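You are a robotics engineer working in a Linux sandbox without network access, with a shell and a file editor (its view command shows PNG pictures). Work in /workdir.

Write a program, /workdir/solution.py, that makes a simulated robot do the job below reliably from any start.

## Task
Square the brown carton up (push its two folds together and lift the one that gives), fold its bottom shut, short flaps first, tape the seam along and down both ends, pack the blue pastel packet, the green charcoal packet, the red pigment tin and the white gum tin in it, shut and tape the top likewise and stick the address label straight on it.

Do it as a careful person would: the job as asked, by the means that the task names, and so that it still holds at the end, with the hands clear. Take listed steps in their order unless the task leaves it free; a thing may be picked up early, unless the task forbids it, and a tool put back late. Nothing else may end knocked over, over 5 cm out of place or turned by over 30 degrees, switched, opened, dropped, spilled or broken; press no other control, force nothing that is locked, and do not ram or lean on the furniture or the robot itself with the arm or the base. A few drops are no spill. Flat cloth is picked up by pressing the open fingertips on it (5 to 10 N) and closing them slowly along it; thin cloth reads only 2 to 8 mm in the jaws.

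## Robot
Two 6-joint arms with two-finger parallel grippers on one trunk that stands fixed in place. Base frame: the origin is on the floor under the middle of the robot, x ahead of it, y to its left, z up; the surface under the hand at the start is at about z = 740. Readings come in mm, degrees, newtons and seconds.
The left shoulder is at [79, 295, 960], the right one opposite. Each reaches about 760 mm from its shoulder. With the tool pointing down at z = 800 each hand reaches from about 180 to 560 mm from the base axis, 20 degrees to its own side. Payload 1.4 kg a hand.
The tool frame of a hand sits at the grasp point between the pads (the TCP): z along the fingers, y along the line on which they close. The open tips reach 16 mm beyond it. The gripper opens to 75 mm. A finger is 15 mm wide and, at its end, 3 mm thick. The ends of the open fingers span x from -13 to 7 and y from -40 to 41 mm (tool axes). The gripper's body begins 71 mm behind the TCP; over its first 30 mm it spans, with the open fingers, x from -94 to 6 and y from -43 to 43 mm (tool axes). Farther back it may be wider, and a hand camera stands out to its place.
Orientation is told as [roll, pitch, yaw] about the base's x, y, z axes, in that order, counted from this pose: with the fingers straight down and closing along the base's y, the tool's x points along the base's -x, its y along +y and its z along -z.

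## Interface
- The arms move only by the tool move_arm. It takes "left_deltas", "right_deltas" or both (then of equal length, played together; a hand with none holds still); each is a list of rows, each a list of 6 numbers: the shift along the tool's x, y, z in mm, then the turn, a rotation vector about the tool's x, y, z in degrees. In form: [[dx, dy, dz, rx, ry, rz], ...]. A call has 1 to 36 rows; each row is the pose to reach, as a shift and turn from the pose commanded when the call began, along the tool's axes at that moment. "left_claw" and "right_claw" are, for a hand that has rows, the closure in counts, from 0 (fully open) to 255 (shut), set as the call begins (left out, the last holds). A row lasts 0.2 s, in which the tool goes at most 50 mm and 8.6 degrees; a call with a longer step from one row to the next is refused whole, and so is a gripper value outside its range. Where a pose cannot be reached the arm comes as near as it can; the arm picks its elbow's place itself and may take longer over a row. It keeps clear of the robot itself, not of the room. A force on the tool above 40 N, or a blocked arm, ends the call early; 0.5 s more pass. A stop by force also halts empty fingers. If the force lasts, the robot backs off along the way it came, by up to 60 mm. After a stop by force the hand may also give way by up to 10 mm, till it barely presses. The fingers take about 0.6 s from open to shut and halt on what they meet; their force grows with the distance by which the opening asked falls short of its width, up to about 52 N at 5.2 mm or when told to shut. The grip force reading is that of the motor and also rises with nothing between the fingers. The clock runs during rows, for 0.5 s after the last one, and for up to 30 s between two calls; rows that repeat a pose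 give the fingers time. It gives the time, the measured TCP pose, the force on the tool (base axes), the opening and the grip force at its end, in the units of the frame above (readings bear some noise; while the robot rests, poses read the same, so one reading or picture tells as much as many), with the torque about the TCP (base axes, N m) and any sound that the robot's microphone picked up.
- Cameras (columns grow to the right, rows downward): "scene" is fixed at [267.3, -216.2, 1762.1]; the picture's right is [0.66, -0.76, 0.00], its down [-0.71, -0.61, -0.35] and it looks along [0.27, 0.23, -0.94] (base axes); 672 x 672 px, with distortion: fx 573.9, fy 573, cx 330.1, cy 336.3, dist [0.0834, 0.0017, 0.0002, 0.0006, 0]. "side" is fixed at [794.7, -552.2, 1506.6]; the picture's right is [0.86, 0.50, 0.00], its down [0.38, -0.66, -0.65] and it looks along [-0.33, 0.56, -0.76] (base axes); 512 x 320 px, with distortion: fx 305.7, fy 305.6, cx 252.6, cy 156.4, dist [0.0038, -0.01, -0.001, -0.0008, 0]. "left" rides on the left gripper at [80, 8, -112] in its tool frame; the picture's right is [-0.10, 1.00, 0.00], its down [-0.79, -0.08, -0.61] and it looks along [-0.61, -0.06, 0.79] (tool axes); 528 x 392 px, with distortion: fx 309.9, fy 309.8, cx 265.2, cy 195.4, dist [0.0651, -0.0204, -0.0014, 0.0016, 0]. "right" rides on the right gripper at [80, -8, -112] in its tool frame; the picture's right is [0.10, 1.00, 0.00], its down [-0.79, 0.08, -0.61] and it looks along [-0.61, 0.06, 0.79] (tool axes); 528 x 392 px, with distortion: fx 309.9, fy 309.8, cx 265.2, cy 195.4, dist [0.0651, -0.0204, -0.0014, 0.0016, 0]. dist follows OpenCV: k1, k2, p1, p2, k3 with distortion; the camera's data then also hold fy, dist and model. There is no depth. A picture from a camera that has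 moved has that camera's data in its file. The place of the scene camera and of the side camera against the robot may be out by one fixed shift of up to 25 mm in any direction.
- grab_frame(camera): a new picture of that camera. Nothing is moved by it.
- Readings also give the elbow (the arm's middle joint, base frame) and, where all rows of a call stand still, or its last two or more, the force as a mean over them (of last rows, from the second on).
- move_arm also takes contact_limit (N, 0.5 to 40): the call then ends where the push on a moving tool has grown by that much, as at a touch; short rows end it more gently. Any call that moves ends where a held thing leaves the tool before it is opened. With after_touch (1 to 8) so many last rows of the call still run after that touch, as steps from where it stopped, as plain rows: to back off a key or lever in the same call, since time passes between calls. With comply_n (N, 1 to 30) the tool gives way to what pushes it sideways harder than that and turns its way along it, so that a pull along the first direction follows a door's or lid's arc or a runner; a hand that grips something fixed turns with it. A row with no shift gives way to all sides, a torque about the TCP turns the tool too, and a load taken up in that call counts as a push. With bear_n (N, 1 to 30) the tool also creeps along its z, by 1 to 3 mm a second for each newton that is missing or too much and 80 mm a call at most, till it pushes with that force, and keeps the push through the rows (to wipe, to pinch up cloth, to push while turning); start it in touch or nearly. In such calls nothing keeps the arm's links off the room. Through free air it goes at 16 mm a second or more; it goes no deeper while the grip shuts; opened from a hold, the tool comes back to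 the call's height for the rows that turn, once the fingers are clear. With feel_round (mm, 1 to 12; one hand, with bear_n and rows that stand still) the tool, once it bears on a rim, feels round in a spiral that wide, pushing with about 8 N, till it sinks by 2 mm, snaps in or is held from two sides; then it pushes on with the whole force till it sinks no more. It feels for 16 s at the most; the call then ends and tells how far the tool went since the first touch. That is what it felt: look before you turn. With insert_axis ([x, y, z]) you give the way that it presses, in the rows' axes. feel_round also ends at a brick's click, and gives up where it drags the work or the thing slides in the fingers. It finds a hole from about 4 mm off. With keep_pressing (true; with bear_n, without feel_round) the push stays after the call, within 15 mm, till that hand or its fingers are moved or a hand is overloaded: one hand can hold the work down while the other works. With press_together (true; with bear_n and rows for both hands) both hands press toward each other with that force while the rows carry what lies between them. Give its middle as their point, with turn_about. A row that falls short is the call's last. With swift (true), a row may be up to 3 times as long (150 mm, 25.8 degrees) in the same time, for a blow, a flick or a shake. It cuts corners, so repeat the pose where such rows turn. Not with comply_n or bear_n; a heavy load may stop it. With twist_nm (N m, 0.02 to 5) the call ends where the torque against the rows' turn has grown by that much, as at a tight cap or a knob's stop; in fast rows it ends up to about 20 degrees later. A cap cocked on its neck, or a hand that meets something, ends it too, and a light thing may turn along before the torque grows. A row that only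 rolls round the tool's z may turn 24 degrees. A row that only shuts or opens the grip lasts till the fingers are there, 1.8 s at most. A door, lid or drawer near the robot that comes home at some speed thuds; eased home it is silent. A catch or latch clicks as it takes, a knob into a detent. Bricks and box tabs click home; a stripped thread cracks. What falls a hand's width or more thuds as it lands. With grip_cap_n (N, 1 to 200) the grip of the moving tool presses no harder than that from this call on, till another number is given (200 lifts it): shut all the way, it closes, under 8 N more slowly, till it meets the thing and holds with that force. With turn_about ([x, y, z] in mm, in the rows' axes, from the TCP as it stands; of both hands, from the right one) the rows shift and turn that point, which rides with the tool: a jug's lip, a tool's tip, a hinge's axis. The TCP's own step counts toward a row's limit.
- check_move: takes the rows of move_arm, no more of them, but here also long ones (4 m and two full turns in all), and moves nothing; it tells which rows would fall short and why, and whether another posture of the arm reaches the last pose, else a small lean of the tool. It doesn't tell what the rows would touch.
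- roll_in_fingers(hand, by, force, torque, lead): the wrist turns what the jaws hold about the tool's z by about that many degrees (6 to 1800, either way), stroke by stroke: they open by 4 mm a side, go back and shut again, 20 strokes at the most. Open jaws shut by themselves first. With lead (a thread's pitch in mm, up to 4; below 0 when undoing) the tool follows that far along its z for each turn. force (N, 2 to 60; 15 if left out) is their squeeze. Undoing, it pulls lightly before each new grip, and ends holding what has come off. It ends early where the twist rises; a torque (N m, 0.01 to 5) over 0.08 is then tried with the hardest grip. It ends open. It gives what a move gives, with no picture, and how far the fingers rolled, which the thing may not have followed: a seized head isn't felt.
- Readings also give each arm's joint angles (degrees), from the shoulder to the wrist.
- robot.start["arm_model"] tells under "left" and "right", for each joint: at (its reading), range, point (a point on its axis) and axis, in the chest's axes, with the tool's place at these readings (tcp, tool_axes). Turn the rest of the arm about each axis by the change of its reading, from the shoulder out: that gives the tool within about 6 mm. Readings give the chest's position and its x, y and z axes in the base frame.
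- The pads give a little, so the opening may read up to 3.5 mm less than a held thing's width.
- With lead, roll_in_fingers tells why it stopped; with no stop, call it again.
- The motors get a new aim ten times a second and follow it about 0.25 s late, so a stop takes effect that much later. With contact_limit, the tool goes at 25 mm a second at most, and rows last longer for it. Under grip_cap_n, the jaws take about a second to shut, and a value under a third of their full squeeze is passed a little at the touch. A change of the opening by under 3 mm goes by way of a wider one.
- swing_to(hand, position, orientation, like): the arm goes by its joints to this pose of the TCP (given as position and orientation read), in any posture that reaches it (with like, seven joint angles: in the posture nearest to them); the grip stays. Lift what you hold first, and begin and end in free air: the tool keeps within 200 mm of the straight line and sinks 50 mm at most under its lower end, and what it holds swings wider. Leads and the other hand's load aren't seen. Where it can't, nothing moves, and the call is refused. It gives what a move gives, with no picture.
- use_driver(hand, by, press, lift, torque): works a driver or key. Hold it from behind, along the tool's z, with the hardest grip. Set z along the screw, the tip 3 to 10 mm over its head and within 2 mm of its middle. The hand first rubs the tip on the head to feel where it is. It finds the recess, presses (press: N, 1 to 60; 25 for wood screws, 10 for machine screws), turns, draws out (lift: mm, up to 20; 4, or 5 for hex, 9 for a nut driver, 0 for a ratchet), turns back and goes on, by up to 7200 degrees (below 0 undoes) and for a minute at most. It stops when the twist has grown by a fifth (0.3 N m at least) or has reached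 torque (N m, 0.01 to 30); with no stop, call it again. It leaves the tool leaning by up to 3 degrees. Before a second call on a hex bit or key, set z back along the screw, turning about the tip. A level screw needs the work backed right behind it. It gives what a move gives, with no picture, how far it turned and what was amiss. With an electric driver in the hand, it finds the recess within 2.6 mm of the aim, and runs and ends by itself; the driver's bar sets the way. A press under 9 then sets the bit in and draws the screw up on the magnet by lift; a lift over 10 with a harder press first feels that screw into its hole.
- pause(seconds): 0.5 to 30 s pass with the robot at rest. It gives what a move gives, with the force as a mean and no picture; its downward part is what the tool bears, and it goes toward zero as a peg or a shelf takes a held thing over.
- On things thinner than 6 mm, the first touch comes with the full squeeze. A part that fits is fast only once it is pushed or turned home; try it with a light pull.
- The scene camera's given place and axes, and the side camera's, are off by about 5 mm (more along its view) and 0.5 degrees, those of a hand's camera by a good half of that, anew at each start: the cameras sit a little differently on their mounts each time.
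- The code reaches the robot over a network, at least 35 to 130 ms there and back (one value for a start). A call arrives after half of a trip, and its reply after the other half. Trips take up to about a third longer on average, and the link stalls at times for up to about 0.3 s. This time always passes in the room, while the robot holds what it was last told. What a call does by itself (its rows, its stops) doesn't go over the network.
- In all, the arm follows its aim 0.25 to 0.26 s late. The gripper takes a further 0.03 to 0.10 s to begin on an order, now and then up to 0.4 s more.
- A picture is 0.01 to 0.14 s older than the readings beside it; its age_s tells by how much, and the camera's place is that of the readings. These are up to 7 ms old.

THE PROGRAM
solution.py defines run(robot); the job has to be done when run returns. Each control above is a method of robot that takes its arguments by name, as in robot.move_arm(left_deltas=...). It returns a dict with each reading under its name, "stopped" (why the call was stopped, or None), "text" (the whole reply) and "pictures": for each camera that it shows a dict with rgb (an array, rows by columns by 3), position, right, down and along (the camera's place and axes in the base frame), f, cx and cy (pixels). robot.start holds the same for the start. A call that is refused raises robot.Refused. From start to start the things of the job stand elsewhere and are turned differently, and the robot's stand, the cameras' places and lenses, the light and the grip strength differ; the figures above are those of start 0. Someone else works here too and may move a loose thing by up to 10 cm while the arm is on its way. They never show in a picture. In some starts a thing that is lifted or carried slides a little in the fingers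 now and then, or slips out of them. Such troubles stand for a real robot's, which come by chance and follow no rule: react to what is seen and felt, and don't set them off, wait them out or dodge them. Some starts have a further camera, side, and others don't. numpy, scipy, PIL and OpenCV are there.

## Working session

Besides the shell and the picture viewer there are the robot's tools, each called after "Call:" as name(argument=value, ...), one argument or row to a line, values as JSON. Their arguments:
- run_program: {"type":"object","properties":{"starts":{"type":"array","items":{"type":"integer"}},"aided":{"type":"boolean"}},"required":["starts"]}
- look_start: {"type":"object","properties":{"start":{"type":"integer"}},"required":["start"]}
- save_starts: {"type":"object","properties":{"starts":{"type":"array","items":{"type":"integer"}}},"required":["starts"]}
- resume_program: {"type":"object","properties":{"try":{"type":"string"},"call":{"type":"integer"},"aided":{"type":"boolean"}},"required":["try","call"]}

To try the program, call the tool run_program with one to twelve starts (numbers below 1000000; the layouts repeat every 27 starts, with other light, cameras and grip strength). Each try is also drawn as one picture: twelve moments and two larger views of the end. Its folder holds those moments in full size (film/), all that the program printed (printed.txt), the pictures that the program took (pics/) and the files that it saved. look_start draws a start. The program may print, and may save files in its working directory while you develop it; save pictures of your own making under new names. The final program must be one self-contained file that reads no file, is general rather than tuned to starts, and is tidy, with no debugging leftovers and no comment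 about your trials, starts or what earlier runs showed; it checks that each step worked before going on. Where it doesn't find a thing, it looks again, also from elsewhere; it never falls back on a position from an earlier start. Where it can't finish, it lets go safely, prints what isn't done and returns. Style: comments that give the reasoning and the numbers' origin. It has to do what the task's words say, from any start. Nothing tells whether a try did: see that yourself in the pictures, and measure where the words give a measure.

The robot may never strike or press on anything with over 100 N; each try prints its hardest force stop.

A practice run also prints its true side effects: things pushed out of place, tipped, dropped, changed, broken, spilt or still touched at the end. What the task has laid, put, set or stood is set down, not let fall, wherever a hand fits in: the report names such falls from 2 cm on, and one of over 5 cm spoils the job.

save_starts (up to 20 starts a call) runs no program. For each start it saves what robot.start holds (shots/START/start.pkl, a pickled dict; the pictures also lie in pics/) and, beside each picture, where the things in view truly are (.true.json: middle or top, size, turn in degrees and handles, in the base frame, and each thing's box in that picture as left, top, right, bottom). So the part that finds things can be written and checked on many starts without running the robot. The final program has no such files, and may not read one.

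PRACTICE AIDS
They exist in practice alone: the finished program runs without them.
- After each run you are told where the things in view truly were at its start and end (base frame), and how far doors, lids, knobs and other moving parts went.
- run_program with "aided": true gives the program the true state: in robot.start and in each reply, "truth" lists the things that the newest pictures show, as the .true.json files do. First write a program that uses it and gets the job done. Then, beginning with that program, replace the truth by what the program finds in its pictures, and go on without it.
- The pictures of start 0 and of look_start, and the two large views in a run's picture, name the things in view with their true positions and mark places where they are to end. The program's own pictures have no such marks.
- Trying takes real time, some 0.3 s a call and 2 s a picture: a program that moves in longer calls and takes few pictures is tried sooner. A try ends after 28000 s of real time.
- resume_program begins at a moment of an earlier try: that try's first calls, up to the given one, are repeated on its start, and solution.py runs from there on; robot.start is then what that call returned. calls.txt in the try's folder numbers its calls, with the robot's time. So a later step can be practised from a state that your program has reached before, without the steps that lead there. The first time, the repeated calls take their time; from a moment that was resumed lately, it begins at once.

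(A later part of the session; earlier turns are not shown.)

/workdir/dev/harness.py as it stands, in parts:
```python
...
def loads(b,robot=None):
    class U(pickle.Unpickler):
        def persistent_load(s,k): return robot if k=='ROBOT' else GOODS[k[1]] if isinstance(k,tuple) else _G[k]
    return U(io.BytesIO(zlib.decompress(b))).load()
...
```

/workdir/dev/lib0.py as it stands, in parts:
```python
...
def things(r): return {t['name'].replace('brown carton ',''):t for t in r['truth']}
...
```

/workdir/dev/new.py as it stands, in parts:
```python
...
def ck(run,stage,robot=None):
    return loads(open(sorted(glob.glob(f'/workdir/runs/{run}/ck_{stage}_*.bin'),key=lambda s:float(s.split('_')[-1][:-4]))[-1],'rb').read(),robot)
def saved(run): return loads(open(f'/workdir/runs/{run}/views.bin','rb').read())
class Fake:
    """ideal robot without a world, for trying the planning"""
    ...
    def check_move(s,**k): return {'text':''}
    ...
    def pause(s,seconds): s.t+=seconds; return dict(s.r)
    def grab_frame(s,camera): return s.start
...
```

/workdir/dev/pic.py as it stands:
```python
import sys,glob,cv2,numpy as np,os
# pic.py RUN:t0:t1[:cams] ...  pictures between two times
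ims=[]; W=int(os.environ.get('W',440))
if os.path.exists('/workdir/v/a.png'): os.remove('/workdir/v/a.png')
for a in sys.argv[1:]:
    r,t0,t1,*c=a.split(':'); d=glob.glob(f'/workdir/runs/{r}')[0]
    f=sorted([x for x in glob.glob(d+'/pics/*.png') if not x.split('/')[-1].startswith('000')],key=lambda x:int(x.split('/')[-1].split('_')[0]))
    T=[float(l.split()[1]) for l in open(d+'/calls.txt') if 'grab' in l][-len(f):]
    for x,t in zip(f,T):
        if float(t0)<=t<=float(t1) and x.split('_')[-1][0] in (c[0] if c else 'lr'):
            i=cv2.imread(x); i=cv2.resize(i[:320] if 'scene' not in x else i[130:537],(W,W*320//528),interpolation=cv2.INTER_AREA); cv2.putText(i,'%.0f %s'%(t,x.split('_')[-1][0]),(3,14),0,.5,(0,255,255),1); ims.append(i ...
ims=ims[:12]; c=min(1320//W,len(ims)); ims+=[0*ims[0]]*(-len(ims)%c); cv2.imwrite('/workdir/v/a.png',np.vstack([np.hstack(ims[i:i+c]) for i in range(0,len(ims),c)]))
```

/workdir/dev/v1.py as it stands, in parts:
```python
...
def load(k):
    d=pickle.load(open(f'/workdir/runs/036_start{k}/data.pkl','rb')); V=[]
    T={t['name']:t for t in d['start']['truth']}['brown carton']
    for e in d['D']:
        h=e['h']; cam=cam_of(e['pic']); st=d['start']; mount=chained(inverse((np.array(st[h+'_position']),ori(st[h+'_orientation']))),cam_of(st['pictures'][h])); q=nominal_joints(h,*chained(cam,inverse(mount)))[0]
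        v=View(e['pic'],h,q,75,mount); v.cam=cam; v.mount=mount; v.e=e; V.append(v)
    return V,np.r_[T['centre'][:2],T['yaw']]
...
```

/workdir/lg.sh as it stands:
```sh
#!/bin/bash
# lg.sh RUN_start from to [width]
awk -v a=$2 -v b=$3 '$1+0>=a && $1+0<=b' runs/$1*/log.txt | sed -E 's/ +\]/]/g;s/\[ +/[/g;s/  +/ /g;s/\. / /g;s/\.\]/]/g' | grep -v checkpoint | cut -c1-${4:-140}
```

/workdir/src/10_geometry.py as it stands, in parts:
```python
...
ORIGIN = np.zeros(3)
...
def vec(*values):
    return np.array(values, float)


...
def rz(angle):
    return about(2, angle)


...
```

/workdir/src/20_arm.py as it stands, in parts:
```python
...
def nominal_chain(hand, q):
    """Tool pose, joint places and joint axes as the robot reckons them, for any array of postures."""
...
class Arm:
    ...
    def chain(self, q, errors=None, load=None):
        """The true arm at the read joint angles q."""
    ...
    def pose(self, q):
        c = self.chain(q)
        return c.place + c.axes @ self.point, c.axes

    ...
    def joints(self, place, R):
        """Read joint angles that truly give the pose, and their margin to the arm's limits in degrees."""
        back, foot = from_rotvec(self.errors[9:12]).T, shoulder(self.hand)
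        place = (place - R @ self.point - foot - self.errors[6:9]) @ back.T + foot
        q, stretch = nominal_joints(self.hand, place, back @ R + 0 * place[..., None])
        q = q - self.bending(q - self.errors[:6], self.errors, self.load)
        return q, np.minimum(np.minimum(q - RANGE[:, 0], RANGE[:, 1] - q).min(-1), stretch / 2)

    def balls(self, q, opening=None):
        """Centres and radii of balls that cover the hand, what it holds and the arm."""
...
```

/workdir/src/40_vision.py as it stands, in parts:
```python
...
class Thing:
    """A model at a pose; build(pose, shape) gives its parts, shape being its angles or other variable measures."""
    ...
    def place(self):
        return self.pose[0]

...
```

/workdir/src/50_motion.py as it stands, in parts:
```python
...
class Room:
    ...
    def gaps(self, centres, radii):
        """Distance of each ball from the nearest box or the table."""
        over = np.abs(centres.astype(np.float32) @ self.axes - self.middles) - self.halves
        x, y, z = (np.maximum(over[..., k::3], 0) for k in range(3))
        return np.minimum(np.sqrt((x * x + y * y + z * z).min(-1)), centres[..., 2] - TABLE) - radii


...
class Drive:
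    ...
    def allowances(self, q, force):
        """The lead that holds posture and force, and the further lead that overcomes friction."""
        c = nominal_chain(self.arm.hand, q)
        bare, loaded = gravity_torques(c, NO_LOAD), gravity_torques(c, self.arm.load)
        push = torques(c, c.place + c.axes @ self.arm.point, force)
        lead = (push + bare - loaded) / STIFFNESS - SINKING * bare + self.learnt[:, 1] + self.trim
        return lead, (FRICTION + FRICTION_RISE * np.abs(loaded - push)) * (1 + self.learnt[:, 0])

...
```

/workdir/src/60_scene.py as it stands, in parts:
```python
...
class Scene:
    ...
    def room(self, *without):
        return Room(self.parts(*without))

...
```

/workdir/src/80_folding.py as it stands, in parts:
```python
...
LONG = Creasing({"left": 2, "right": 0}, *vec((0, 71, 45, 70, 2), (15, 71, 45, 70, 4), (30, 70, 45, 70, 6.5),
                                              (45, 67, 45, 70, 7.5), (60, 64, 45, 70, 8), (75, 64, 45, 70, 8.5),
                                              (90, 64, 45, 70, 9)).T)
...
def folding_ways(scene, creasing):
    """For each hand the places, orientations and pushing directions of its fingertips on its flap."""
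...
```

```bash
cd /workdir; sed -i 's#runs/$1\*/#runs/$1/#' lg.sh; ./lg.sh 069_start7 770 1100 170 | grep -v 'share 0.[0-3]' | head -70; awk '$1>905&&$1<916||$1>975&&$1<1003||$1>1025&&$1<1055' runs/069_start7/moves.txt | sed 's/o 0 //g' | cut -c1-200
```

```text
774.0 fit 2 share 0.64 [387.7 -5 794] -93.6 moved [-2.3 1 0] [92.4 90 90 90 90 -0.9 0.2 -1.1 -0.5]
774.0 fit 2 share 0.62 [390.4 -5.7 794] -93.3 moved [-6.1 5.3 0] [92.3 90 90 90 90 -1.4 1.8 1.5 -0.4]
789.5 fit 4 share 0.64 [386.4 -5.1 794] -93.6 moved [-3.6 0.8 0] [92.5 90 90 90 90 -1.1 -1.2 -1.2 -0.5]
789.5 fit 4 share 0.65 [387.1 -5.1 794] -93.6 moved [-9.3 6 0] [92.4 90 90 90 90 -1.4 -1.5 -1.1 -0.6]
789.5 > pack red tin
797.4 fit 1 share 0.79 [479.4 408.2 740] 0.0 moved [-0.6 -1.8 0] 
813.6 fit 1 share 0.63 [387.8 -4.1 794] -93.6 moved [0.7 1 0] [92.4 90 90 90 90 -1.2 -1.7 -0.2 -0.6]
833.0 fit 1 share 0.73 [418.1 -10.7 769.6] -93.6 moved [-2.7 -0.5 -1.4] 
833.0 > pack white tin
837.6 fit 1 share 0.80 [323.4 257.9 740] 0.0 moved [0.4 1.3 0] 
852.8 fit 1 share 0.66 [387.5 -3.8 794] -93.6 moved [-0.3 0.3 0] [92.4 90 90 90 90 0.3 -0.7 -1.3 -0.6]
870.3 fit 1 share 0.54 [350.2 -6 766] -93.6 moved [-4 -0.3 -3] 
870.3 pack the goods | c 393,-6,792 hd -93 up 0,100,0 bbf=90 lw=88 rbf=90 rw=88
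870.3 > carry_carton
904.4 fit 2 share 0.56 [386.5 -104.8 794] -91.8 moved [-3.5 -2.9 0] [92.4 90 90 90 90 0.3 -0.7 -1.3 -0.6]
904.4 > crease
910.5 STOP None [('right hand out of reach, approached as far as the arm can', 'row 9 (row 9: the arm would meet the other arm; short by 6.0 mm and 1.0 degrees)')] [array
911.3 agree left True [0.1 0 0.2 -0.5 0.1 -1] [0.1 0 0.2 -0.5 0.1 -1]
912.1 agree right True [0 0.1 0 0.2 0.1 0.1] [0 0 0.2 0 -0.8 -0.6]
913.0 STOP None [('right hand out of reach, approached as far as the arm can', 'row 1 (row 1: the arm would meet the other arm; short by 18.0 mm and 4.0 degrees)')] [arra
913.0 ! crease the robot refuses the way
913.0 > recover
919.1 > crease
922.8 agree left True [0 0 0.3 -0.2 -0.2 0.3] [-0.2 -2.5 1.3 -1.7 1.7 -1.7]
923.6 agree right True [0 0 0.1 0 0 0] [0.3 -0.4 0.2 -0.3 -0.1 0.9]
958.7 fit 2 share 0.67 [386.8 -101.1 794] -91.8 moved [0.3 3.8 0] [92.5 90 90 90 90 -1.4 101.5 -0.5 98.2]
958.7 fit 2 share 0.62 [387.2 -100.9 794] -91.8 moved [0.6 3.9 0] [92.5 90 90 90 90 -1.7 56.9 -0.3 98.1]
958.7 fit 2 share 0.63 [386.7 -101 794] -91.8 moved [0.2 3.8 0] [92.5 90 90 90 90 -1.4 -1.8 -0.4 98.2]
958.7 fit 2 share 0.64 [386.9 -100.9 794] -91.8 moved [0.4 3.9 0] [92.4 90 90 90 90 -1.6 101.8 -0.5 58.7]
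958.7 fit 2 share 0.60 [387.1 -100.8 794] -91.8 moved [0.6 4 0] [92.5 90 90 90 90 -1.7 62.2 -0.3 57.2]
958.7 fit 2 share 0.60 [386.8 -100.7 794] -91.8 moved [0.3 4.1 0] [92.4 90 90 90 90 -1.6 -1.8 -0.4 56.9]
958.7 fit 2 share 0.63 [386.9 -101 794] -91.8 moved [0.3 3.8 0] [92.4 90 90 90 90 -1.5 101.9 -0.4 15.3]
958.7 fit 2 share 0.58 [387.1 -100.8 794] -91.8 moved [0.6 4 0] [92.5 90 90 90 90 -1.7 58.4 -0.2 15.6]
958.7 fit 2 share 0.59 [386.7 -101.1 794] -91.8 moved [0.2 3.7 0] [92.5 90 90 90 90 -1.5 -1.8 -0.2 13.7]
958.7 fold the short top flaps | c 395,-101,792 hd -92 up 0,100,0 lbf=90 ltf=98 lw=88 rbf=90 rtf=102 rw=88
958.7 > carry_carton
983.8 fit 2 share 0.68 [470.8 -58.3 794] -46.7 moved [0.8 6.7 0] [92.3 90 90 90 90 -1.4 101.5 -0.5 98.2]
983.8 > crease
996.9 STOP stopped in row 1 (left hand): the force on the tool passed its limit at 40 N (the readings are from after the stop); the commanded pose is now the measured one
996.9 ! crease a move was stopped: stopped in row 1 (left hand): the force on the tool passed its limit at 40 N (the readings are from after the stop); the commanded pose
996.9 > recover
1003.3 > find_carton
1004.2 agree left True [0.2 0.3 -3 1.3 0.1 0] [0.2 -3.7 1 -1.1 0.5 0.1]
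1005.0 agree right True [0 0 0.1 -0.1 0 0] [0.2 0.2 0 -0.7 0.6 0.6]
1017.3 fit 2 share 0.73 [471.5 -57.8 794] -46.7 moved [0.7 0.5 0] [92.1 90 90 90 90 -1.6 99.7 0 97.7]
1017.3 fit 2 share 0.73 [470.3 -58.1 794] -46.7 moved [28.3 13.9 0] [92.1 90 90 90 90 -1.6 99.7 0 97.7]
1017.3 fit 2 share 0.47 [473.1 -57.3 794] -46.6 moved [2.2 1 0] [91.9 90 90 90 90 28.3 99.3 85.1 119.9]
1017.3 fit 2 share 0.47 [472.4 -58.1 794] -46.5 moved [30.4 17.9 0] [92 90 90 90 90 19.8 99.7 84.7 123.7]
1017.3 fit 2 share 0.62 [471.2 -58.3 794] -46.8 moved [0.4 -0.1 0] [92.3 90 90 90 90 -1.3 99.3 83.6 97.8]
1017.3 fit 2 share 0.61 [470.2 -58.6 794] -46.9 moved [28.2 17.4 0] [92.3 90 90 90 90 -1.4 99.2 72.4 97.7]
1017.3 fit 2 share 0.60 [472.9 -57.4 794] -46.6 moved [2.1 0.9 0] [92.1 90 90 90 90 87.1 100.2 0.5 98]
1017.3 fit 2 share 0.59 [471.7 -57.6 794] -46.7 moved [29.7 18.4 0] [92.1 90 90 90 90 24.4 99.9 0.8 98.1]
1017.3 fit 2 share 0.73 [471.5 -57.8 794] -46.7 moved [0.7 0.5 0] [92.1 90 90 90 90 -1.6 99.7 0 97.7]
1017.3 fit 2 share 0.73 [470.3 -58.2 794] -46.8 moved [28.3 17.8 0] [92.1 90 90 90 90 -1.6 99.7 0 97.7]
1033.1 fit 4 share 0.69 [471.6 -57.5 794] -46.8 moved [0.8 0.7 0] [92.2 90 90 90 90 -1.8 100.7 0.1 97.7]
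1033.1 fit 4 share 0.69 [470.9 -57.7 794] -46.8 moved [16.9 10.3 0] [92.2 90 90 90 90 -1.8 100.8 0.1 97.7]
1033.1 fit 4 share 0.50 [472.6 -57.8 794] -46.7 moved [1.8 0.5 0] [92.4 90 90 90 90 95 101.4 83.9 127.3]
1033.1 fit 4 share 0.45 [471.2 -56.8 794] -46.7 moved [21.2 11.2 0] [92.4 90 90 90 90 49.5 101.7 52.3 85.5]
1033.1 fit 4 share 0.61 [471.9 -57.3 794] -46.9 moved [1 1 0] [92.3 90 90 90 90 -1.7 100.3 28.1 97.8]
1033.1 fit 4 share 0.57 [470.6 -57.9 794] -46.9 moved [20.6 10.1 0] [92.4 90 90 90 90 -1.7 100.5 83.5 97.6]
1033.1 fit 4 share 0.64 [472.4 -57.9 794] -46.7 moved [1.6 0.4 0] [92.3 90 90 90 90 94.9 101.3 0.3 97.9]
1033.1 fit 4 share 0.59 [471.5 -58.1 794] -46.7 moved [21.5 9.9 0] [92.3 90 90 90 90 88.5 101.3 0.3 97.9]
1033.1 fit 4 share 0.69 [471.6 -57.5 794] -46.8 moved [0.8 0.7 0] [92.2 90 90 90 90 -1.8 100.7 0.1 97.7]
1033.1 fit 4 share 0.69 [470.7 -57.8 794] -46.8 moved [20.7 14.2 0] [92.2 90 90 90 90 -1.8 100.8 0.1 97.7]
1033.1 > crease
1048.9 STOP stopped in row 2 (left hand): the force on the tool passed its limit at 40 N (the readings are from after the stop); the commanded pose is now the measured on
1070.4 agree left True [0 4.1 -4.7 3.4 -0.1 -0.4] [-0.2 1.2 -1.9 1.3 -0.2 -0.8]
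1073.7 agree right True [-0.2 0 0 0.4 -0.5 -0.2] [0 -0.2 0.4 0 -0.6 -0.4]
1076.1 fit 2 share 0.40 [505.6 -27.6 794] -42.8 moved [34.8 30.2 0] [92 90 90 90 90 -1 119.6 1.2 96.8]
1079.7 fit 3 share 0.50 [504.1 -25.6 794] -42.6 moved [33.3 32.2 0] [92.2 90 90 90 90 0.7 118.6 3 98.5]
910.5 travel<crease L 389,-35,996 e 0,0,0 F 0,-1,-1 ft 4,-2,1 lag 0; R 315,-134,1027 e 0,0,0 F 0,0,-1 ft 2,4,1 lag 0;
913.0 travel<travel L 392,-31,992 e 0,0,0 F 0,-1,-1 ft 6,-4,2 lag 0; R 314,-134,1024 e 0,0,0 F 0,0,-1 ft 0,1,1 lag 0;
914.0 draw_back<recover L 395,-28,991 e 4,3,-2 F 0,-2,-3 ft 0,-2,1 lag 13; R 312,-133,1023 e -1,1,-1 F 0,1,-1 ft -2,-3,-2 lag 7;
915.5 grip<draw_back L 397,-27,990 e 5,3,-2 F 0,-2,-3 ft 4,-2,1 o 15 lag 13;
975.2 carry_carton<slide_to L 384,29,797 e 2,3,-4 F 4,-5,0 ft -2,4,2 lag 24; R 551,-149,803 e -8,7,3 F -5,5,0 ft -2,-2,1 lag 38;
977.6 carry_carton<slide_to L 366,44,802 e 0,1,1 F -2,2,2 ft 1,-2,-4 lag 11; R 573,-170,802 e -1,2,1 F -1,-1,1 ft -8,3,1 lag 11;
981.1 travel<look L 320,142,917 e 2,0,2 F -2,3,2 ft 1,-2,-3 lag 9;
983.8 travel<look R 383,-310,986 e 0,0,4 F -1,-1,-1 ft 4,0,2 lag 10;
992.8 travel<crease L 584,15,919 e 32,-8,3 F -8,4,-2 ft -9,-2,-3 lag 38; R 390,-141,914 e 0,-1,-1 F -1,-1,2 ft 4,1,0 lag 5;
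994.0 settle<crease L 565,16,935 e 13,-6,20 F -6,3,1 ft 2,-3,-3 lag 50; R 387,-142,912 e -2,-2,-3 F -4,-2,4 ft -1,1,-2 lag 14;
995.1 settle<crease L 566,20,918 e 14,-3,2 F -2,2,1 ft -6,-3,-2 lag 53; R 389,-141,914 e -1,-1,-1 F -4,-2,4 ft -1,0,-2 lag 15;
996.2 settle<crease L 572,18,899 e 20,-4,-17 F -1,1,4 ft -33,-1,-8 lag 48; R 390,-138,918 e 0,2,2 F -2,0,3 ft 0,-2,-2 lag 20;
996.9 crease<fold_flaps L 562,21,870 e 0,0,0 F 1,-1,-1 ft 8,0,0 lag 0; R 390,-139,918 e 0,0,0 F 0,0,0 ft 0,1,0 lag 0;
998.0 draw_back<recover L 568,19,896 e 6,-2,27 F -1,0,-1 ft 6,0,-1 lag 13; R 390,-138,918 e 0,0,0 F 3,1,-2 ft -2,-2,0 lag 11;
999.4 grip<draw_back L 569,18,899 e 7,-2,29 F -1,0,-2 ft 7,-1,0 o 15 lag 16;
1000.8 grip<draw_back R 391,-138,919 e 1,1,1 F 3,1,-2 ft -2,-2,0 o 15 lag 9;
1025.4 travel<step_aside L 279,543,1067 e 0,2,0 F 0,0,1 ft 2,2,3 o 15 lag 3;
1030.7 travel<look R 425,-58,1127 e -1,4,-1 F 0,-1,1 ft -5,-6,-6 o 15 lag 4;
1033.1 travel<look R 489,-261,1022 e 0,-5,-3 F 0,1,2 ft 4,-1,1 o 15 lag 11;
1046.5 travel<crease L 573,17,919 e 21,-6,3 F -8,4,4 ft -9,-1,-2 lag 28; R 388,-139,914 e 0,0,-2 F 0,0,-1 ft -3,-1,-2 lag 3;
1047.5 settle<crease L 582,12,913 e 30,-10,-2 F -10,6,2 ft -16,-2,-5 lag 56; R 389,-142,915 e 1,-2,-1 F -4,-3,4 ft 0,1,-3 lag 12;
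1048.9 settle<crease L 562,21,872 e 0,0,0 F 1,-1,-1 ft 3,-1,-1 lag 0; R 388,-139,914 e 0,0,0 F 0,0,-1 ft 0,-1,0 lag 0;
1050.1 crease<fold_flaps L 536,15,932 e -4,3,17 F -1,-1,0 ft 8,0,0 lag 9; R 401,-128,917 e 0,0,1 F 3,2,-3 ft -3,-2,0 lag 11;
1051.5 crease<fold_flaps L 506,-14,924 e -17,-11,9 F 0,-2,-2 ft 8,-1,0 lag 3; R 426,-105,924 e 7,7,9 F 4,3,-3 ft -4,-4,0 lag 20;
1053.0 crease<fold_flaps L 485,-21,907 e -26,-5,-2 F -1,-1,-1 ft 7,-2,-1 lag 4; R 438,-93,919 e 7,6,10 F 4,3,-4 ft -4,-3,0 lag 11;
1054.4 crease<fold_flaps L 489,-28,895 e -12,-3,-1 F -1,-2,-1 ft -4,1,0 lag 27; R 442,-91,897 e 1,0,0 F 3,2,-3 ft -4,-4,2 lag 10;
```

```bash
cd /workdir; python dev/pic.py 069_start7:830:1100
```

```text
(no output)
```

View /workdir/v/a.png

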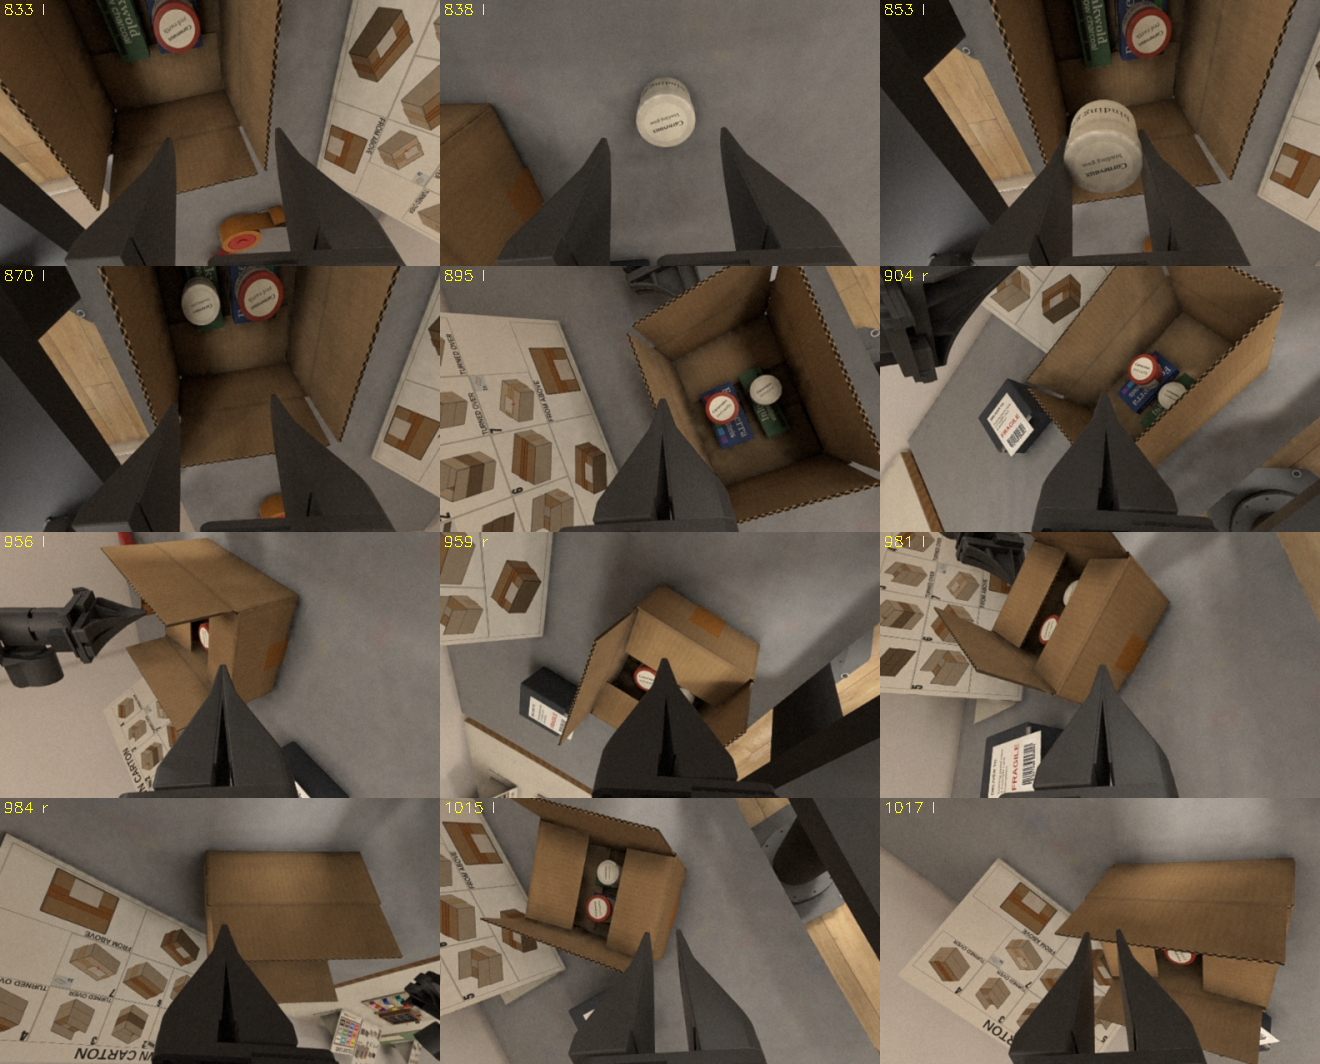

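```bash
cd /workdir; cat src/55_choosing.py src/20_arm.py; grep -n STOP runs/069_start7/log.txt | cut -c170-400; awk '$2>985&&$2<998' runs/069_start7/calls.txt | cut -c1-200
```

```text
# ---------------------------------------------------------------- choosing postures

def cone(direction, spread, count=9000):
    """Orientations whose fingers point within so many degrees of a direction, and a liking that is -1 at the rim."""
    share, round_it, roll = np.random.default_rng(0).random((3, count))
    return axes_from(direction, vec(1, 2, 3)) @ rz(360 * round_it) @ about(0, spread * share ** 0.5) @ rz(360 * roll), -share


def grid(*values):
    return [a.ravel() for a in np.meshgrid(*values, indexing="ij")]


def ease(arm, places, axes, room, opening=0, touching=False):
    """How well the arm takes poses: 0 at best, down to -2 near its limits or the room, and -inf beyond them."""
    q, margin = arm.joints(places, axes)
    able = margin > 1
    centres, radii = arm.balls(q[able], opening)
    # The hand is placed by its tip, so more clearance is wanted the farther a part is from that.
    wanted = np.minimum(1 + 0.06 * norm(centres - arm.pose(q[able])[0][:, None]), 12)
    spare = (room.gaps(centres, radii) / wanted)[:, touching * TIP_BALLS:].min(-1) - 1
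    score = np.full(margin.shape, -np.inf)
    score[able] = np.where(spare > 0, np.minimum(margin[able] / 10, 1) + np.minimum(spare, 1) - 2, -np.inf)
    return score


def best_of(scores, what):
    if not np.isfinite(scores).any():
        raise GiveUp(f"no posture was found to {what}")
    return np.unravel_index(np.argmax(scores), np.shape(scores))


def steer(arm, places, rooms, cones):
    """Orientations, as steady as may be, in which the shut fingertips alone touch each of the places in turn."""
    layers = []
    for place, room, (choices, liking) in zip(places, rooms, cones):
        score = ease(arm, place, choices, room, touching=True) + liking
        best_of(score, f"bring the {arm.hand} fingertips to {place.round()}")
        kept = np.argsort(-score)[:min(900, np.isfinite(score).sum())]
        # A turn of 10 degrees between two places, of the tool or of the wrist's joints, weighs as much as 0.3 of ease.
        marks = np.c_[2 * choices[kept].reshape(-1, 9), arm.joints(place, choices[kept])[0][:, 3:] / 45]
        total, source = score[kept], None
        if layers:
            before = layers[-1]
            steps = before[2][:, None] - cdist(before[1], marks, "sqeuclidean")
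            total, source = total + steps.max(0), steps.argmax(0)
        layers.append((choices[kept], marks, total, source))
    k, way = np.argmax(layers[-1][2]), []
    for kept, _, _, source in layers[::-1]:
        way.insert(0, kept[k])
        k = None if source is None else source[k]
    return way


def fence(place, away):
    """A wall through the place that keeps a hand from going the given (level) way, where the other hand works."""
    return Part(block(0, 200, -150, 150, -500, 600), (place, rz(heading(away))), None)


# ---------------------------------------------------------------- the arms

HANDS = ("left", "right")
SIDE = {"left": -1, "right": 1}
# The six joints that move (the third reading is a dummy), their ranges, and the link lengths
# from robot.start["arm_model"].  The ranges of the first two are cut to keep the elbow off the trunk,
# and that of the third to keep it from snapping through the straight.
JOINTS = [0, 1, 3, 4, 5, 6]
RANGE = np.array([[-75, 110], [-38, 118], [20, 175], [-88, 88], [2, 178], [-118, 118]], float)
UPPER_ARM, FOREARM, FOREARM_CRANK, WRIST = 264.0, 252.25, 13.76, 74.0
FLANGE = vec(44, 0, 166.3)
DOWN = np.diag([-1.0, 1.0, -1.0])

Chain = namedtuple("Chain", "place axes points hinges")


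def shoulder(hand):
    return vec(60, -300 * SIDE[hand], 960)


def nominal_chain(hand, q):
    """Tool pose, joint places and joint axes as the robot reckons them, for any array of postures."""
    s = SIDE[hand]
    q1, q2, q3, q4, q5, q6 = np.moveaxis(q, -1, 0)
    swing = rz(s * q1)
    out, across, up = np.moveaxis(swing, -1, 0)

    def link(length, angle):
        c, sn = cs(np.asarray(angle)[..., None])
        return length * (sn * out + c * up)

    p1 = shoulder(hand) + 0 * out
    p2 = p1 + 20 * out
    p3 = p2 + link(UPPER_ARM, q2)
    p4 = p3 + link(FOREARM, q2 + q3 - FOREARM_CRANK)
    p5 = p4 + link(WRIST, q2 + q3 + q4)
    wrist = swing @ about(1, q2 + q3 + q4)
    R = wrist @ about(0, s * (q5 - 90)) @ rz(s * q6)
    return Chain(p5 + R @ FLANGE, R, np.stack([p1, p2, p3, p4, p5, p5], -2),
                 np.stack([s * up, across, across, across, s * wrist[..., 0], s * R[..., 2]], -2))


def nominal_joints(hand, place, R):
    """Joint angles for a tool pose, and by how many mm the arm could stretch further."""
    s = SIDE[hand]
    w = place - R @ FLANGE - shoulder(hand)
    swing = np.degrees(np.arctan2(w[..., 1], w[..., 0]))
    Q = rz(-swing) @ R
    pitch = wrap(np.degrees(np.arctan2(Q[..., 0, 2], Q[..., 2, 2])) - 120) + 120
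    r = np.hypot(w[..., 0], w[..., 1]) - 20 - WRIST * cs(pitch)[1]
    z = w[..., 2] - WRIST * cs(pitch)[0]
    span = np.hypot(r, z)
    bend = np.arccos(np.clip((span ** 2 - UPPER_ARM ** 2 - FOREARM ** 2) / (2 * UPPER_ARM * FOREARM), -1, 1))
    q2 = np.degrees(np.arctan2(r, z) - np.arctan2(FOREARM * np.sin(bend), UPPER_ARM + FOREARM * np.cos(bend)))
    q3 = np.degrees(bend) + FOREARM_CRANK
    q5 = 90 + s * np.degrees(np.arcsin(np.clip(-Q[..., 1, 2], -1, 1)))
    q6 = s * np.degrees(np.arctan2(Q[..., 1, 0], Q[..., 1, 1]))
    return np.stack([s * swing, q2, q3, pitch - q2 - q3, q5, q6], -1), UPPER_ARM + FOREARM - span


def torques(chain, point, force):
    """Joint torques in N m from a force at a point."""
    return (np.cross(chain.hinges, point[..., None, :] - chain.points) * np.asarray(force)[..., None, :]).sum(-1) / 1000


def gravity_torques(chain, load):
    """Torques from the arm's own weight (rough link weights in N) and from a load (weight, place in the tool)."""
    P = chain.points
    total = torques(chain, chain.place + chain.axes @ vec(-35, 0, -100), -7 * Z)
    total += torques(chain, chain.place + chain.axes @ load[1], -load[0] * Z)
    for k, weight in ((4, 4.6), (3, 8.5), (2, 12.0)):
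        total += torques(chain, (P[..., k - 1, :] + P[..., k, :]) / 2, -weight * Z) * (np.arange(6) < k)
    return total


NO_LOAD, NOTHING = (0.0, ORIGIN), np.zeros((0, 4))
# Where the hand cameras are said to sit, in the tool's axes.
MOUNT = {"left": (vec(80, 7.8, -111.5), from_rotvec(vec(-28.47, -31.35, 91.73))),
         "right": (vec(80, -7.8, -111.5), from_rotvec(vec(-30.55, -27.72, 81.14)))}
# The true hand lies off the read one.  The errors that explain this, to about 1 mm and 0.2 degrees:
# six joint offsets, shift and tilt of the arm's foot, shift and tilt of the camera, and the
# bending of joints 2 to 5 in degrees per N m.  Their usual values and spreads:
ERRORS = vec(0, 0, 0, 0, 0, 0, 0, 0, -3, 0, -0.8, 0, 0, 0, 0, 0, 0, 0, 0.06, 0.1, 0.2, 0.5)
ERROR_SPREAD = vec(1, 1, 1.2, 2.7, 2.7, 2.7, 11, 4, 4, 0.4, 0.5, 0.2, 1.8, 1.8, 1.8, 0.35, 0.35, 0.35,
                   0.05, 0.12, 0.3, 0.4)


def hand_balls(opening):
    """Balls (x, y, z, radius in the tool's axes) that cover the gripper and its camera, fingertips first."""
    # For each distance from the tip: the radius, and the places along the finger's breadth.
    rows = ((4, 3, (-3, 4)), (14, 4, (-15, -6, 3)), (28, 5, (-29, -13, 2)), (43, 8, (-42, -21, -1)),
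            (59, 11, (-68, -36, -4)))
    fingers = [(x, s * (opening / 2 + r - 1), 16 - t, r) for t, r, xs in rows for x in xs for s in (-1, 1)]
    plate = [(x, y, -81, 20) for x in (-74, -44, -14) for y in (-23, 23)]
    corners = [(x, y, z, 7) for x in (-87, -1) for y in (-36, 36) for z in (-67, -94)]
    motor = [(-44, 0, z, 33) for z in (-125, -165)]
    camera = [(15, 0, -122, 12), (45, 0, -122, 12), (82, 0, -120, 25)]
    return vec(*fingers, *plate, *corners, *motor, *camera)


TIP_BALLS = 10
TIP = vec(0, 0, 16)


class Arm:
    """One arm: its true geometry as far as it is known, and what it holds."""

    def __init__(self, hand):
        self.hand = hand
        self.errors = ERRORS.copy()
        self.opening = 75.0
        self.empty()

    def empty(self):
        self.point = TIP            # the point in the tool's axes that goals refer to
        self.load = NO_LOAD
        self.held = NOTHING         # balls that cover what it holds

    def bending(self, q, errors, load):
        torque = gravity_torques(nominal_chain(self.hand, q), load)
        give = np.concatenate([0 * errors[..., :1], errors[..., 18:], 0 * errors[..., :1]], -1)
        # The last joints also have a little play, taken up on the side to which gravity pulls.
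        return errors[..., :6] + give * torque + vec(0, 0, 0, 0.05, 0.1, 0.2) * np.tanh(torque / 0.05)

    def chain(self, q, errors=None, load=None):
        """The true arm at the read joint angles q."""
        errors = self.errors if errors is None else errors
        c = nominal_chain(self.hand, q + self.bending(q, errors, load or self.load))
        tilt, foot = from_rotvec(errors[..., 9:12]), shoulder(self.hand)
        shift = foot + errors[..., 6:9] - tilt @ foot
        return Chain(apply(tilt, c.place) + shift, tilt @ c.axes,
                     c.points @ transposed(tilt) + shift[..., None, :], c.hinges @ transposed(tilt))

    def pose(self, q):
        c = self.chain(q)
        return c.place + c.axes @ self.point, c.axes

    def camera(self, q, errors=None, load=None):
        errors = self.errors if errors is None else errors
        return stepped(chained(self.chain(q, errors, load), MOUNT[self.hand]), errors[..., 12:18])

    def joints(self, place, R):
        """Read joint angles that truly give the pose, and their margin to the arm's limits in degrees."""
        back, foot = from_rotvec(self.errors[9:12]).T, shoulder(self.hand)
        place = (place - R @ self.point - foot - self.errors[6:9]) @ back.T + foot
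        q, stretch = nominal_joints(self.hand, place, back @ R + 0 * place[..., None])
        q = q - self.bending(q - self.errors[:6], self.errors, self.load)
        return q, np.minimum(np.minimum(q - RANGE[:, 0], RANGE[:, 1] - q).min(-1), stretch / 2)

    def balls(self, q, opening=None):
        """Centres and radii of balls that cover the hand, what it holds and the arm."""
        c = self.chain(q)
        own = np.vstack([hand_balls(self.opening if opening is None else opening), self.held])
        P = c.points
        # The root of the upper arm is left out: it sits on the bench and can reach nothing else.
        links = [P[..., k, :] + t * (P[..., k + 1, :] - P[..., k, :])
                 for k, ts in ((1, (0.6, 0.8, 1)), (2, np.arange(1, 7) / 6), (3, (1,))) for t in ts]
        centres = np.concatenate([c.place[..., None, :] + own[:, :3] @ transposed(c.axes), np.stack(links, -2)], -2)
        return centres, np.r_[own[:, 3], np.full(len(links), 42.0)]
array([34., 29.,  0., 68., 56., 64., 42.]), array([ 60.,  10.,   0.,  95.,  79., 131., -55.])]
[array([34., 28.,  0., 69., 55., 64., 39.]), array([ 60.,  10.,   0.,  95.,  78., 130., -56.])]
d one [] [array([  15.,   69.,    0.,   34.,   68.,   25., -108.]), array([ 26.,  -9.,   0., 136.,   8.,  78., -69.])]
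ed one [] [array([  15.,   68.,    0.,   35.,   68.,   26., -107.]), array([ 27.,  -9.,   0., 137.,   8.,  78., -70.])]
519 992.8 s move_arm
520 994.0 s move_arm
521 995.1 s move_arm
522 996.2 s move_arm
523 996.9 s move_arm
```

```bash
cd /workdir; cat > dev/t11.py <<'E'
exec(open('/workdir/dev/new.py').read())
s=ck('069_start7','09',Fake(7)); c=s.things['carton']; s.things['carton']=Thing(c.build,(vec(470.8,-58.3,794),rz(-46.7)),c.shape)
a=s.body.arms['left']; w=folding_ways(s,LONG)
for p,R,n in w['left']:
    q,m=a.joints(p,R); C,r=a.balls(q,0); g=s.room().gaps(C,r); ch=a.chain(q)
    print(p.round(),R[:,2].round(2),R[:,0].round(2),q.round(),round(float(m)),'gap',np.argsort(g)[:3],np.sort(g)[:3].round(),'cam',C[-11].round(),'wrist',ch.points[3].round(),ch.points[4].round())
print({k:v.place.round() for k,v in s.things.items()})
E
python dev/t11.py; ls runs/069_start7/ runs/069_start7/film; python - <<'E'
import json,pickle
d=pickle.load(open('/workdir/shots/7/start.pkl','rb'))
for j in d['arm_model']['left']['joints'] if 'joints' in d['arm_model']['left'] else d['arm_model']['left']: print(j)
E
```

```text
[536.   9. 916.] [-0.21 -0.89 -0.41] [ 0.4   0.3  -0.86] [  17.   57.   46.   64.   26. -102.] 10 gap [0 4 1] [2. 3. 4.] cam [598. 154. 900.] wrist [ 548.  159. 1102.] [ 557.  157. 1028.]
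[523.  -4. 915.] [-0.2  -0.85 -0.49] [ 0.44  0.36 -0.82] [ 20.  52.  53.  58.  31. -99.] 15 gap [9 8 7] [-4. -4. -1.] cam [587. 141. 914.] wrist [ 527.  139. 1112.] [ 541.  135. 1040.]
[510. -16. 909.] [-0.23 -0.81 -0.54] [ 0.47  0.39 -0.79] [ 23.  52.  53.  59.  34. -99.] 16 gap [20 21 15] [-8. -4.  0.] cam [579. 127. 917.] wrist [ 518.  120. 1114.] [ 531.  115. 1041.]
[501. -25. 897.] [-0.26 -0.81 -0.52] [ 0.54  0.33 -0.78] [  24.   52.   56.   58.   33. -106.] 12 gap [26 27 21] [-9. -7.  0.] cam [581. 111. 905.] wrist [ 515.  112. 1100.] [ 525.  108. 1026.]
[494. -32. 883.] [-0.26 -0.81 -0.52] [ 0.54  0.33 -0.78] [  25.   51.   62.   52.   33. -104.] 14 gap [32 38 27] [-13.  -7.  -4.] cam [574. 105. 890.] wrist [ 506.  106. 1085.] [ 518.  101. 1012.]
[488. -37. 868.] [-0.26 -0.81 -0.52] [ 0.54  0.33 -0.78] [  26.   50.   66.   46.   33. -103.] 15 gap [32 33 38] [-19. -10.  -1.] cam [568.  99. 876.] wrist [ 498.  102. 1070.] [512.  96. 997.]
[485. -40. 852.] [-0.26 -0.81 -0.52] [ 0.54  0.33 -0.78] [  26.   50.   69.   42.   33. -102.] 16 gap [33 32 40] [-17. -15.  -3.] cam [565.  97. 859.] wrist [ 495.  100. 1053.] [509.  93. 981.]
{'carton': array([471., -58., 794.]), 'card': array([ 658., -200.,  740.]), 'label': array([561., 156., 815.]), 'feeder': array([587., 156., 740.]), 'gun': array([ 567., -514.,  769.])}
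runs/069_start7/:
calls.txt
ck_00_62.20.bin
ck_01_152.50.bin
ck_02_211.60.bin
ck_03_238.60.bin
ck_04_278.80.bin
ck_05_343.90.bin
ck_06_520.50.bin
ck_07_613.80.bin
ck_08_870.30.bin
ck_09_958.70.bin
ck_10_1154.20.bin
ck_11_1406.20.bin
ck_12_1430.10.bin
ck_13_1578.00.bin
ck_14_1634.10.bin
film
film.png
log.txt
moves.txt
pics
printed.txt
solution.py
views.bin

runs/069_start7/film:
00_0s.png
01_107s.png
02_271s.png
03_458s.png
04_582s.png
05_840s.png
06_1156s.png
07_1325s.png
08_1334s.png
09_1357s.png
10_1430s.png
11_1634s.png
at
range
point
axis
slides
tcp
tool_axes
```

```bash
cd /workdir; cat > solution.py <<'E'
def run(robot):
    print({k:v for k,v in robot.start.items() if 'left' in k})
    for c in ('scene','side','left','right'):
        try: robot.grab_frame(camera=c)
        except robot.Refused as e: print(e)
    print(robot.check_move(left_deltas=[[0,0,0,0,0,0]])['text'])
    r=robot.pause(seconds=1); print(r['text'])
E
```

```text
(no output)
```

Call:
resume_program(
  try="069_start7",
  call=519,
  aided=true,
)

```text
start 7: the program ran to its end; ended at 995 s after 6 calls; force stops 1, the hardest at 40 N; side effects: none; picture: runs/070_start7/film.png
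truly, at the start (base frame, mm): brown carton middle [405.0, -65.0, 742.0], turned -90.0 degrees; blue pastel packet middle [365.0, 145.0, 752.0], turned -87.0 degrees; brown carton inside top [360.0, -65.0, 828.0], turned -90.0 degrees; green charcoal packet middle [285.0, 150.0, 751.0], turned -94.0 degrees; red pigment tin middle [587.0, 13.0, 761.0], turned -66.0 degrees; white gum tin middle [331.0, 257.0, 758.0], turned -75.0 degrees; address label middle [570.0, 155.0, 815.0], turned -90.0 degrees; red tape gun middle [424.0, -486.0, 769.0], turned 10.0 degrees; brown carton left bottom flap middle [315.0, -30.0, 749.0], turned to 0.0 degrees (shut 90.0, open 0.0); brown carton left wall middle [405.0, -30.0, 749.0], turned to 2.0 degrees (shut 90.0, open 0.0); label feeder middle [596.0, 155.0, 777.0], turned -90.0 degrees; brown carton right bottom flap middle [315.0, -270.0, 745.0], turned to -0.0 degrees (shut 90.0, open 0.0); brown carton right wall middle [405.0, -270.0, 745.0], turned to 2.0 degrees (shut 90.0, open 0.0); brown carton left top flap middle [495.0, -30.0, 749.0], turned to 0.0 degrees (shut 90.0, open 0.0); brown carton front bottom flap middle [311.0, -65.0, 742.0], turned to 0.0 degrees (shut 90.0, open 0.0); brown carton back bottom flap middle [311.0, -235.0, 752.0], turned to 0.0 degrees (shut 90.0, open 0.0)
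truly, at the end (base frame, mm): brown carton middle [539.0, 3.0, 792.0], turned -47.0 degrees; blue pastel packet middle [492.0, -31.0, 759.0], turned 135.0 degrees; green charcoal packet middle [448.0, -72.0, 758.0], turned -43.0 degrees; red pigment tin middle [499.0, -39.0, 792.0], turned -115.0 degrees; white gum tin middle [453.0, -85.0, 787.0], turned -122.0 degrees; address label middle [570.0, 155.0, 815.0], turned -90.0 degrees; brown carton front top flap middle [540.0, 4.0, 886.0], turned to -0.9 degrees (shut 90.0, open 0.0); brown carton back top flap middle [416.0, -121.0, 886.0], turned to -1.2 degrees (shut 90.0, open 0.0); brown carton back wall middle [417.0, -120.0, 792.0], turned to 92.3 degrees (shut 90.0, open 0.0); brown carton left top flap middle [425.0, 0.0, 833.0], turned to 98.0 degrees (shut 90.0, open 0.0); label feeder middle [596.0, 155.0, 777.0], turned -90.0 degrees; brown carton front bottom flap middle [508.0, -26.0, 742.0], turned to 90.1 degrees (shut 90.0, open 0.0); brown carton right top flap middle [531.0, -118.0, 831.0], turned to 101.4 degrees (shut 90.0, open 0.0); brown carton left wall middle [394.0, 30.0, 792.0], turned to 87.7 degrees (shut 90.0, open 0.0); brown carton left bottom flap middle [425.0, 0.0, 745.0], turned to 89.8 degrees (shut 90.0, open 0.0); brown carton back bottom flap middle [448.0, -91.0, 742.0], turned to 90.0 degrees (shut 90.0, open 0.0)
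truly, parts that move: brown carton left bottom flap turns from 90 (shut) to 0 (open) degrees: 0 at the start, 0 to 161.9 on the way, 89.8 at the end; brown carton left wall turns from 90 (shut) to 0 (open) degrees: 2 at the start, 2 to 135 on the way, 87.7 at the end; brown carton right bottom flap turns from 90 (shut) to 0 (open) degrees: -0 at the start, -0 to 169 on the way, 89.8 at the end; brown carton right wall turns from 90 (shut) to 0 (open) degrees: 2 at the start, 2 to 135 on the way, 87.7 at the end; brown carton left top flap turns from 90 (shut) to 0 (open) degrees: 0 at the start, -4.3 to 162.5 on the way, 98 at the end; brown carton front bottom flap turns from 90 (shut) to 0 (open) degrees: 0 at the start, -4.8 to 90.4 on the way, 90.1 at the end; brown carton back bottom flap turns from 90 (shut) to 0 (open) degrees: 0 at the start, -22.6 to 90.6 on the way, 90 at the end; brown carton back wall turns from 90 (shut) to 0 (open) degrees: 178 at the start, 45 to 178 on the way, 92.3 at the end
{'left_position': [586.9, 18.8, 932.8], 'left_orientation': [53.6, -45.7, -158.8], 'left_ft_force': [-9.3, -1.1, -2.2], 'left_moment': [-0.25, -0.67, -0.01], 'left_opening': 0.0, 'left_gripper_force': 12.5, 'left_joint angles': [15.4, 66.4, 0.0, 28.8, 66.3, 25.9, -107.7], 'left_elbow': [312.0, 229.9, 1066.0], "left joints allow a turn about the tool's z of": [10.0, 0.0]}
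every row is in reach
time_s: 994.9
left_position: [565.7, 24.3, 882.4]
left_orientation: [44.4, -52.8, -151.8]
left_ft_force: [7.8, -0.6, 0.8]
left_mean force: [-27.53, 0.67, -6.53]
left_moment: [0.04, 0.02, 0.02]
left_opening: 0.0
left_gripper_force: 0.1
left_joint angles: [15.4, 68.3, 0.0, 34.5, 67.9, 26.0, -107.6]
left_elbow: [315.8, 229.0, 1058.1]
right_position: [393.2, -144.4, 927.2]
right_orientation: [-40.3, -21.9, 108.4]
right_ft_force: [-0.1, 0.1, 0.8]
right_mean force: [3.72, 0.79, 0.83]
right_moment: [0.08, 0.03, -0.02]
right_opening: 0.0
right_gripper_force: 41.8
right_joint angles: [26.3, -8.7, 0.0, 137.4, 7.4, 78.9, -69.5]
right_elbow: [42.1, -308.9, 1221.0]
chest position: [-0.0, 0.0, 959.9]
chest axes: [[1.0, 0.0, 0.0], [0.0, 1.0, 0.0], [0.0, 0.0, 1.0]]
stops so far: 1, the hardest at 40 N
stopped (left hand): the force on the tool passed its limit at 40 N (the readings are from after the stop); the commanded pose is now the measured one
```

```bash
cd /workdir; cat >> dev/t11.py <<'E'
V,_=saved('069_start7'); o=[loads(b) for t,n,b in V if 990<t<1016][0]; s.things=o[3]; print(s.things['carton'].place,s.things['carton'].shape)
s.things['carton']=Thing(c.build,(vec(470.8,-58.3,794),rz(-46.7)),vec(92.3,90,90,90,90,-1.4,101.5,-.5,98.2))
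w=folding_ways(s,LONG); p,R,n=w['left'][0]; q,m=a.joints(p-20.6*n,R); print(p-20.6*n,q,m)
d=s.body.drives['left']; lead,fr=d.allowances(q,ORIGIN); print(lead,fr,d.learnt.T)
qq=vec(15.4,66.4,28.8,66.3,25.9,-107.7); print(a.pose(qq)[0],nominal_chain('left',qq).place)
E
python dev/t11.py | tail -6; ls runs/070_start7/pics
```

```text
{'carton': array([471., -58., 794.]), 'card': array([ 658., -200.,  740.]), 'label': array([561., 156., 815.]), 'feeder': array([587., 156., 740.]), 'gun': array([ 567., -514.,  769.])}
[470.82 -58.26 794.  ] [ 92.31  90.    90.    90.    90.    -1.44 101.46  -0.54  98.19]
[551.63  22.56 915.5 ] [  15.37   65.84   29.37   76.24   25.45 -107.3 ] 2.52939733994387
[-0.13 -0.46 -0.26  0.21 -0.17  0.06] [0.29 2.12 0.9  0.9  1.57 1.01] [[-0.12  0.04 -0.18 -0.06  0.27  0.16]
 [-0.13 -0.1  -0.05  0.23  0.09  0.06]]
[583.83  14.62 918.52] [586.76  18.73 932.66]
575_scene.json
575_scene.png
576_side.json
576_side.png
577_left.json
577_left.png
578_right.json
578_right.png
```

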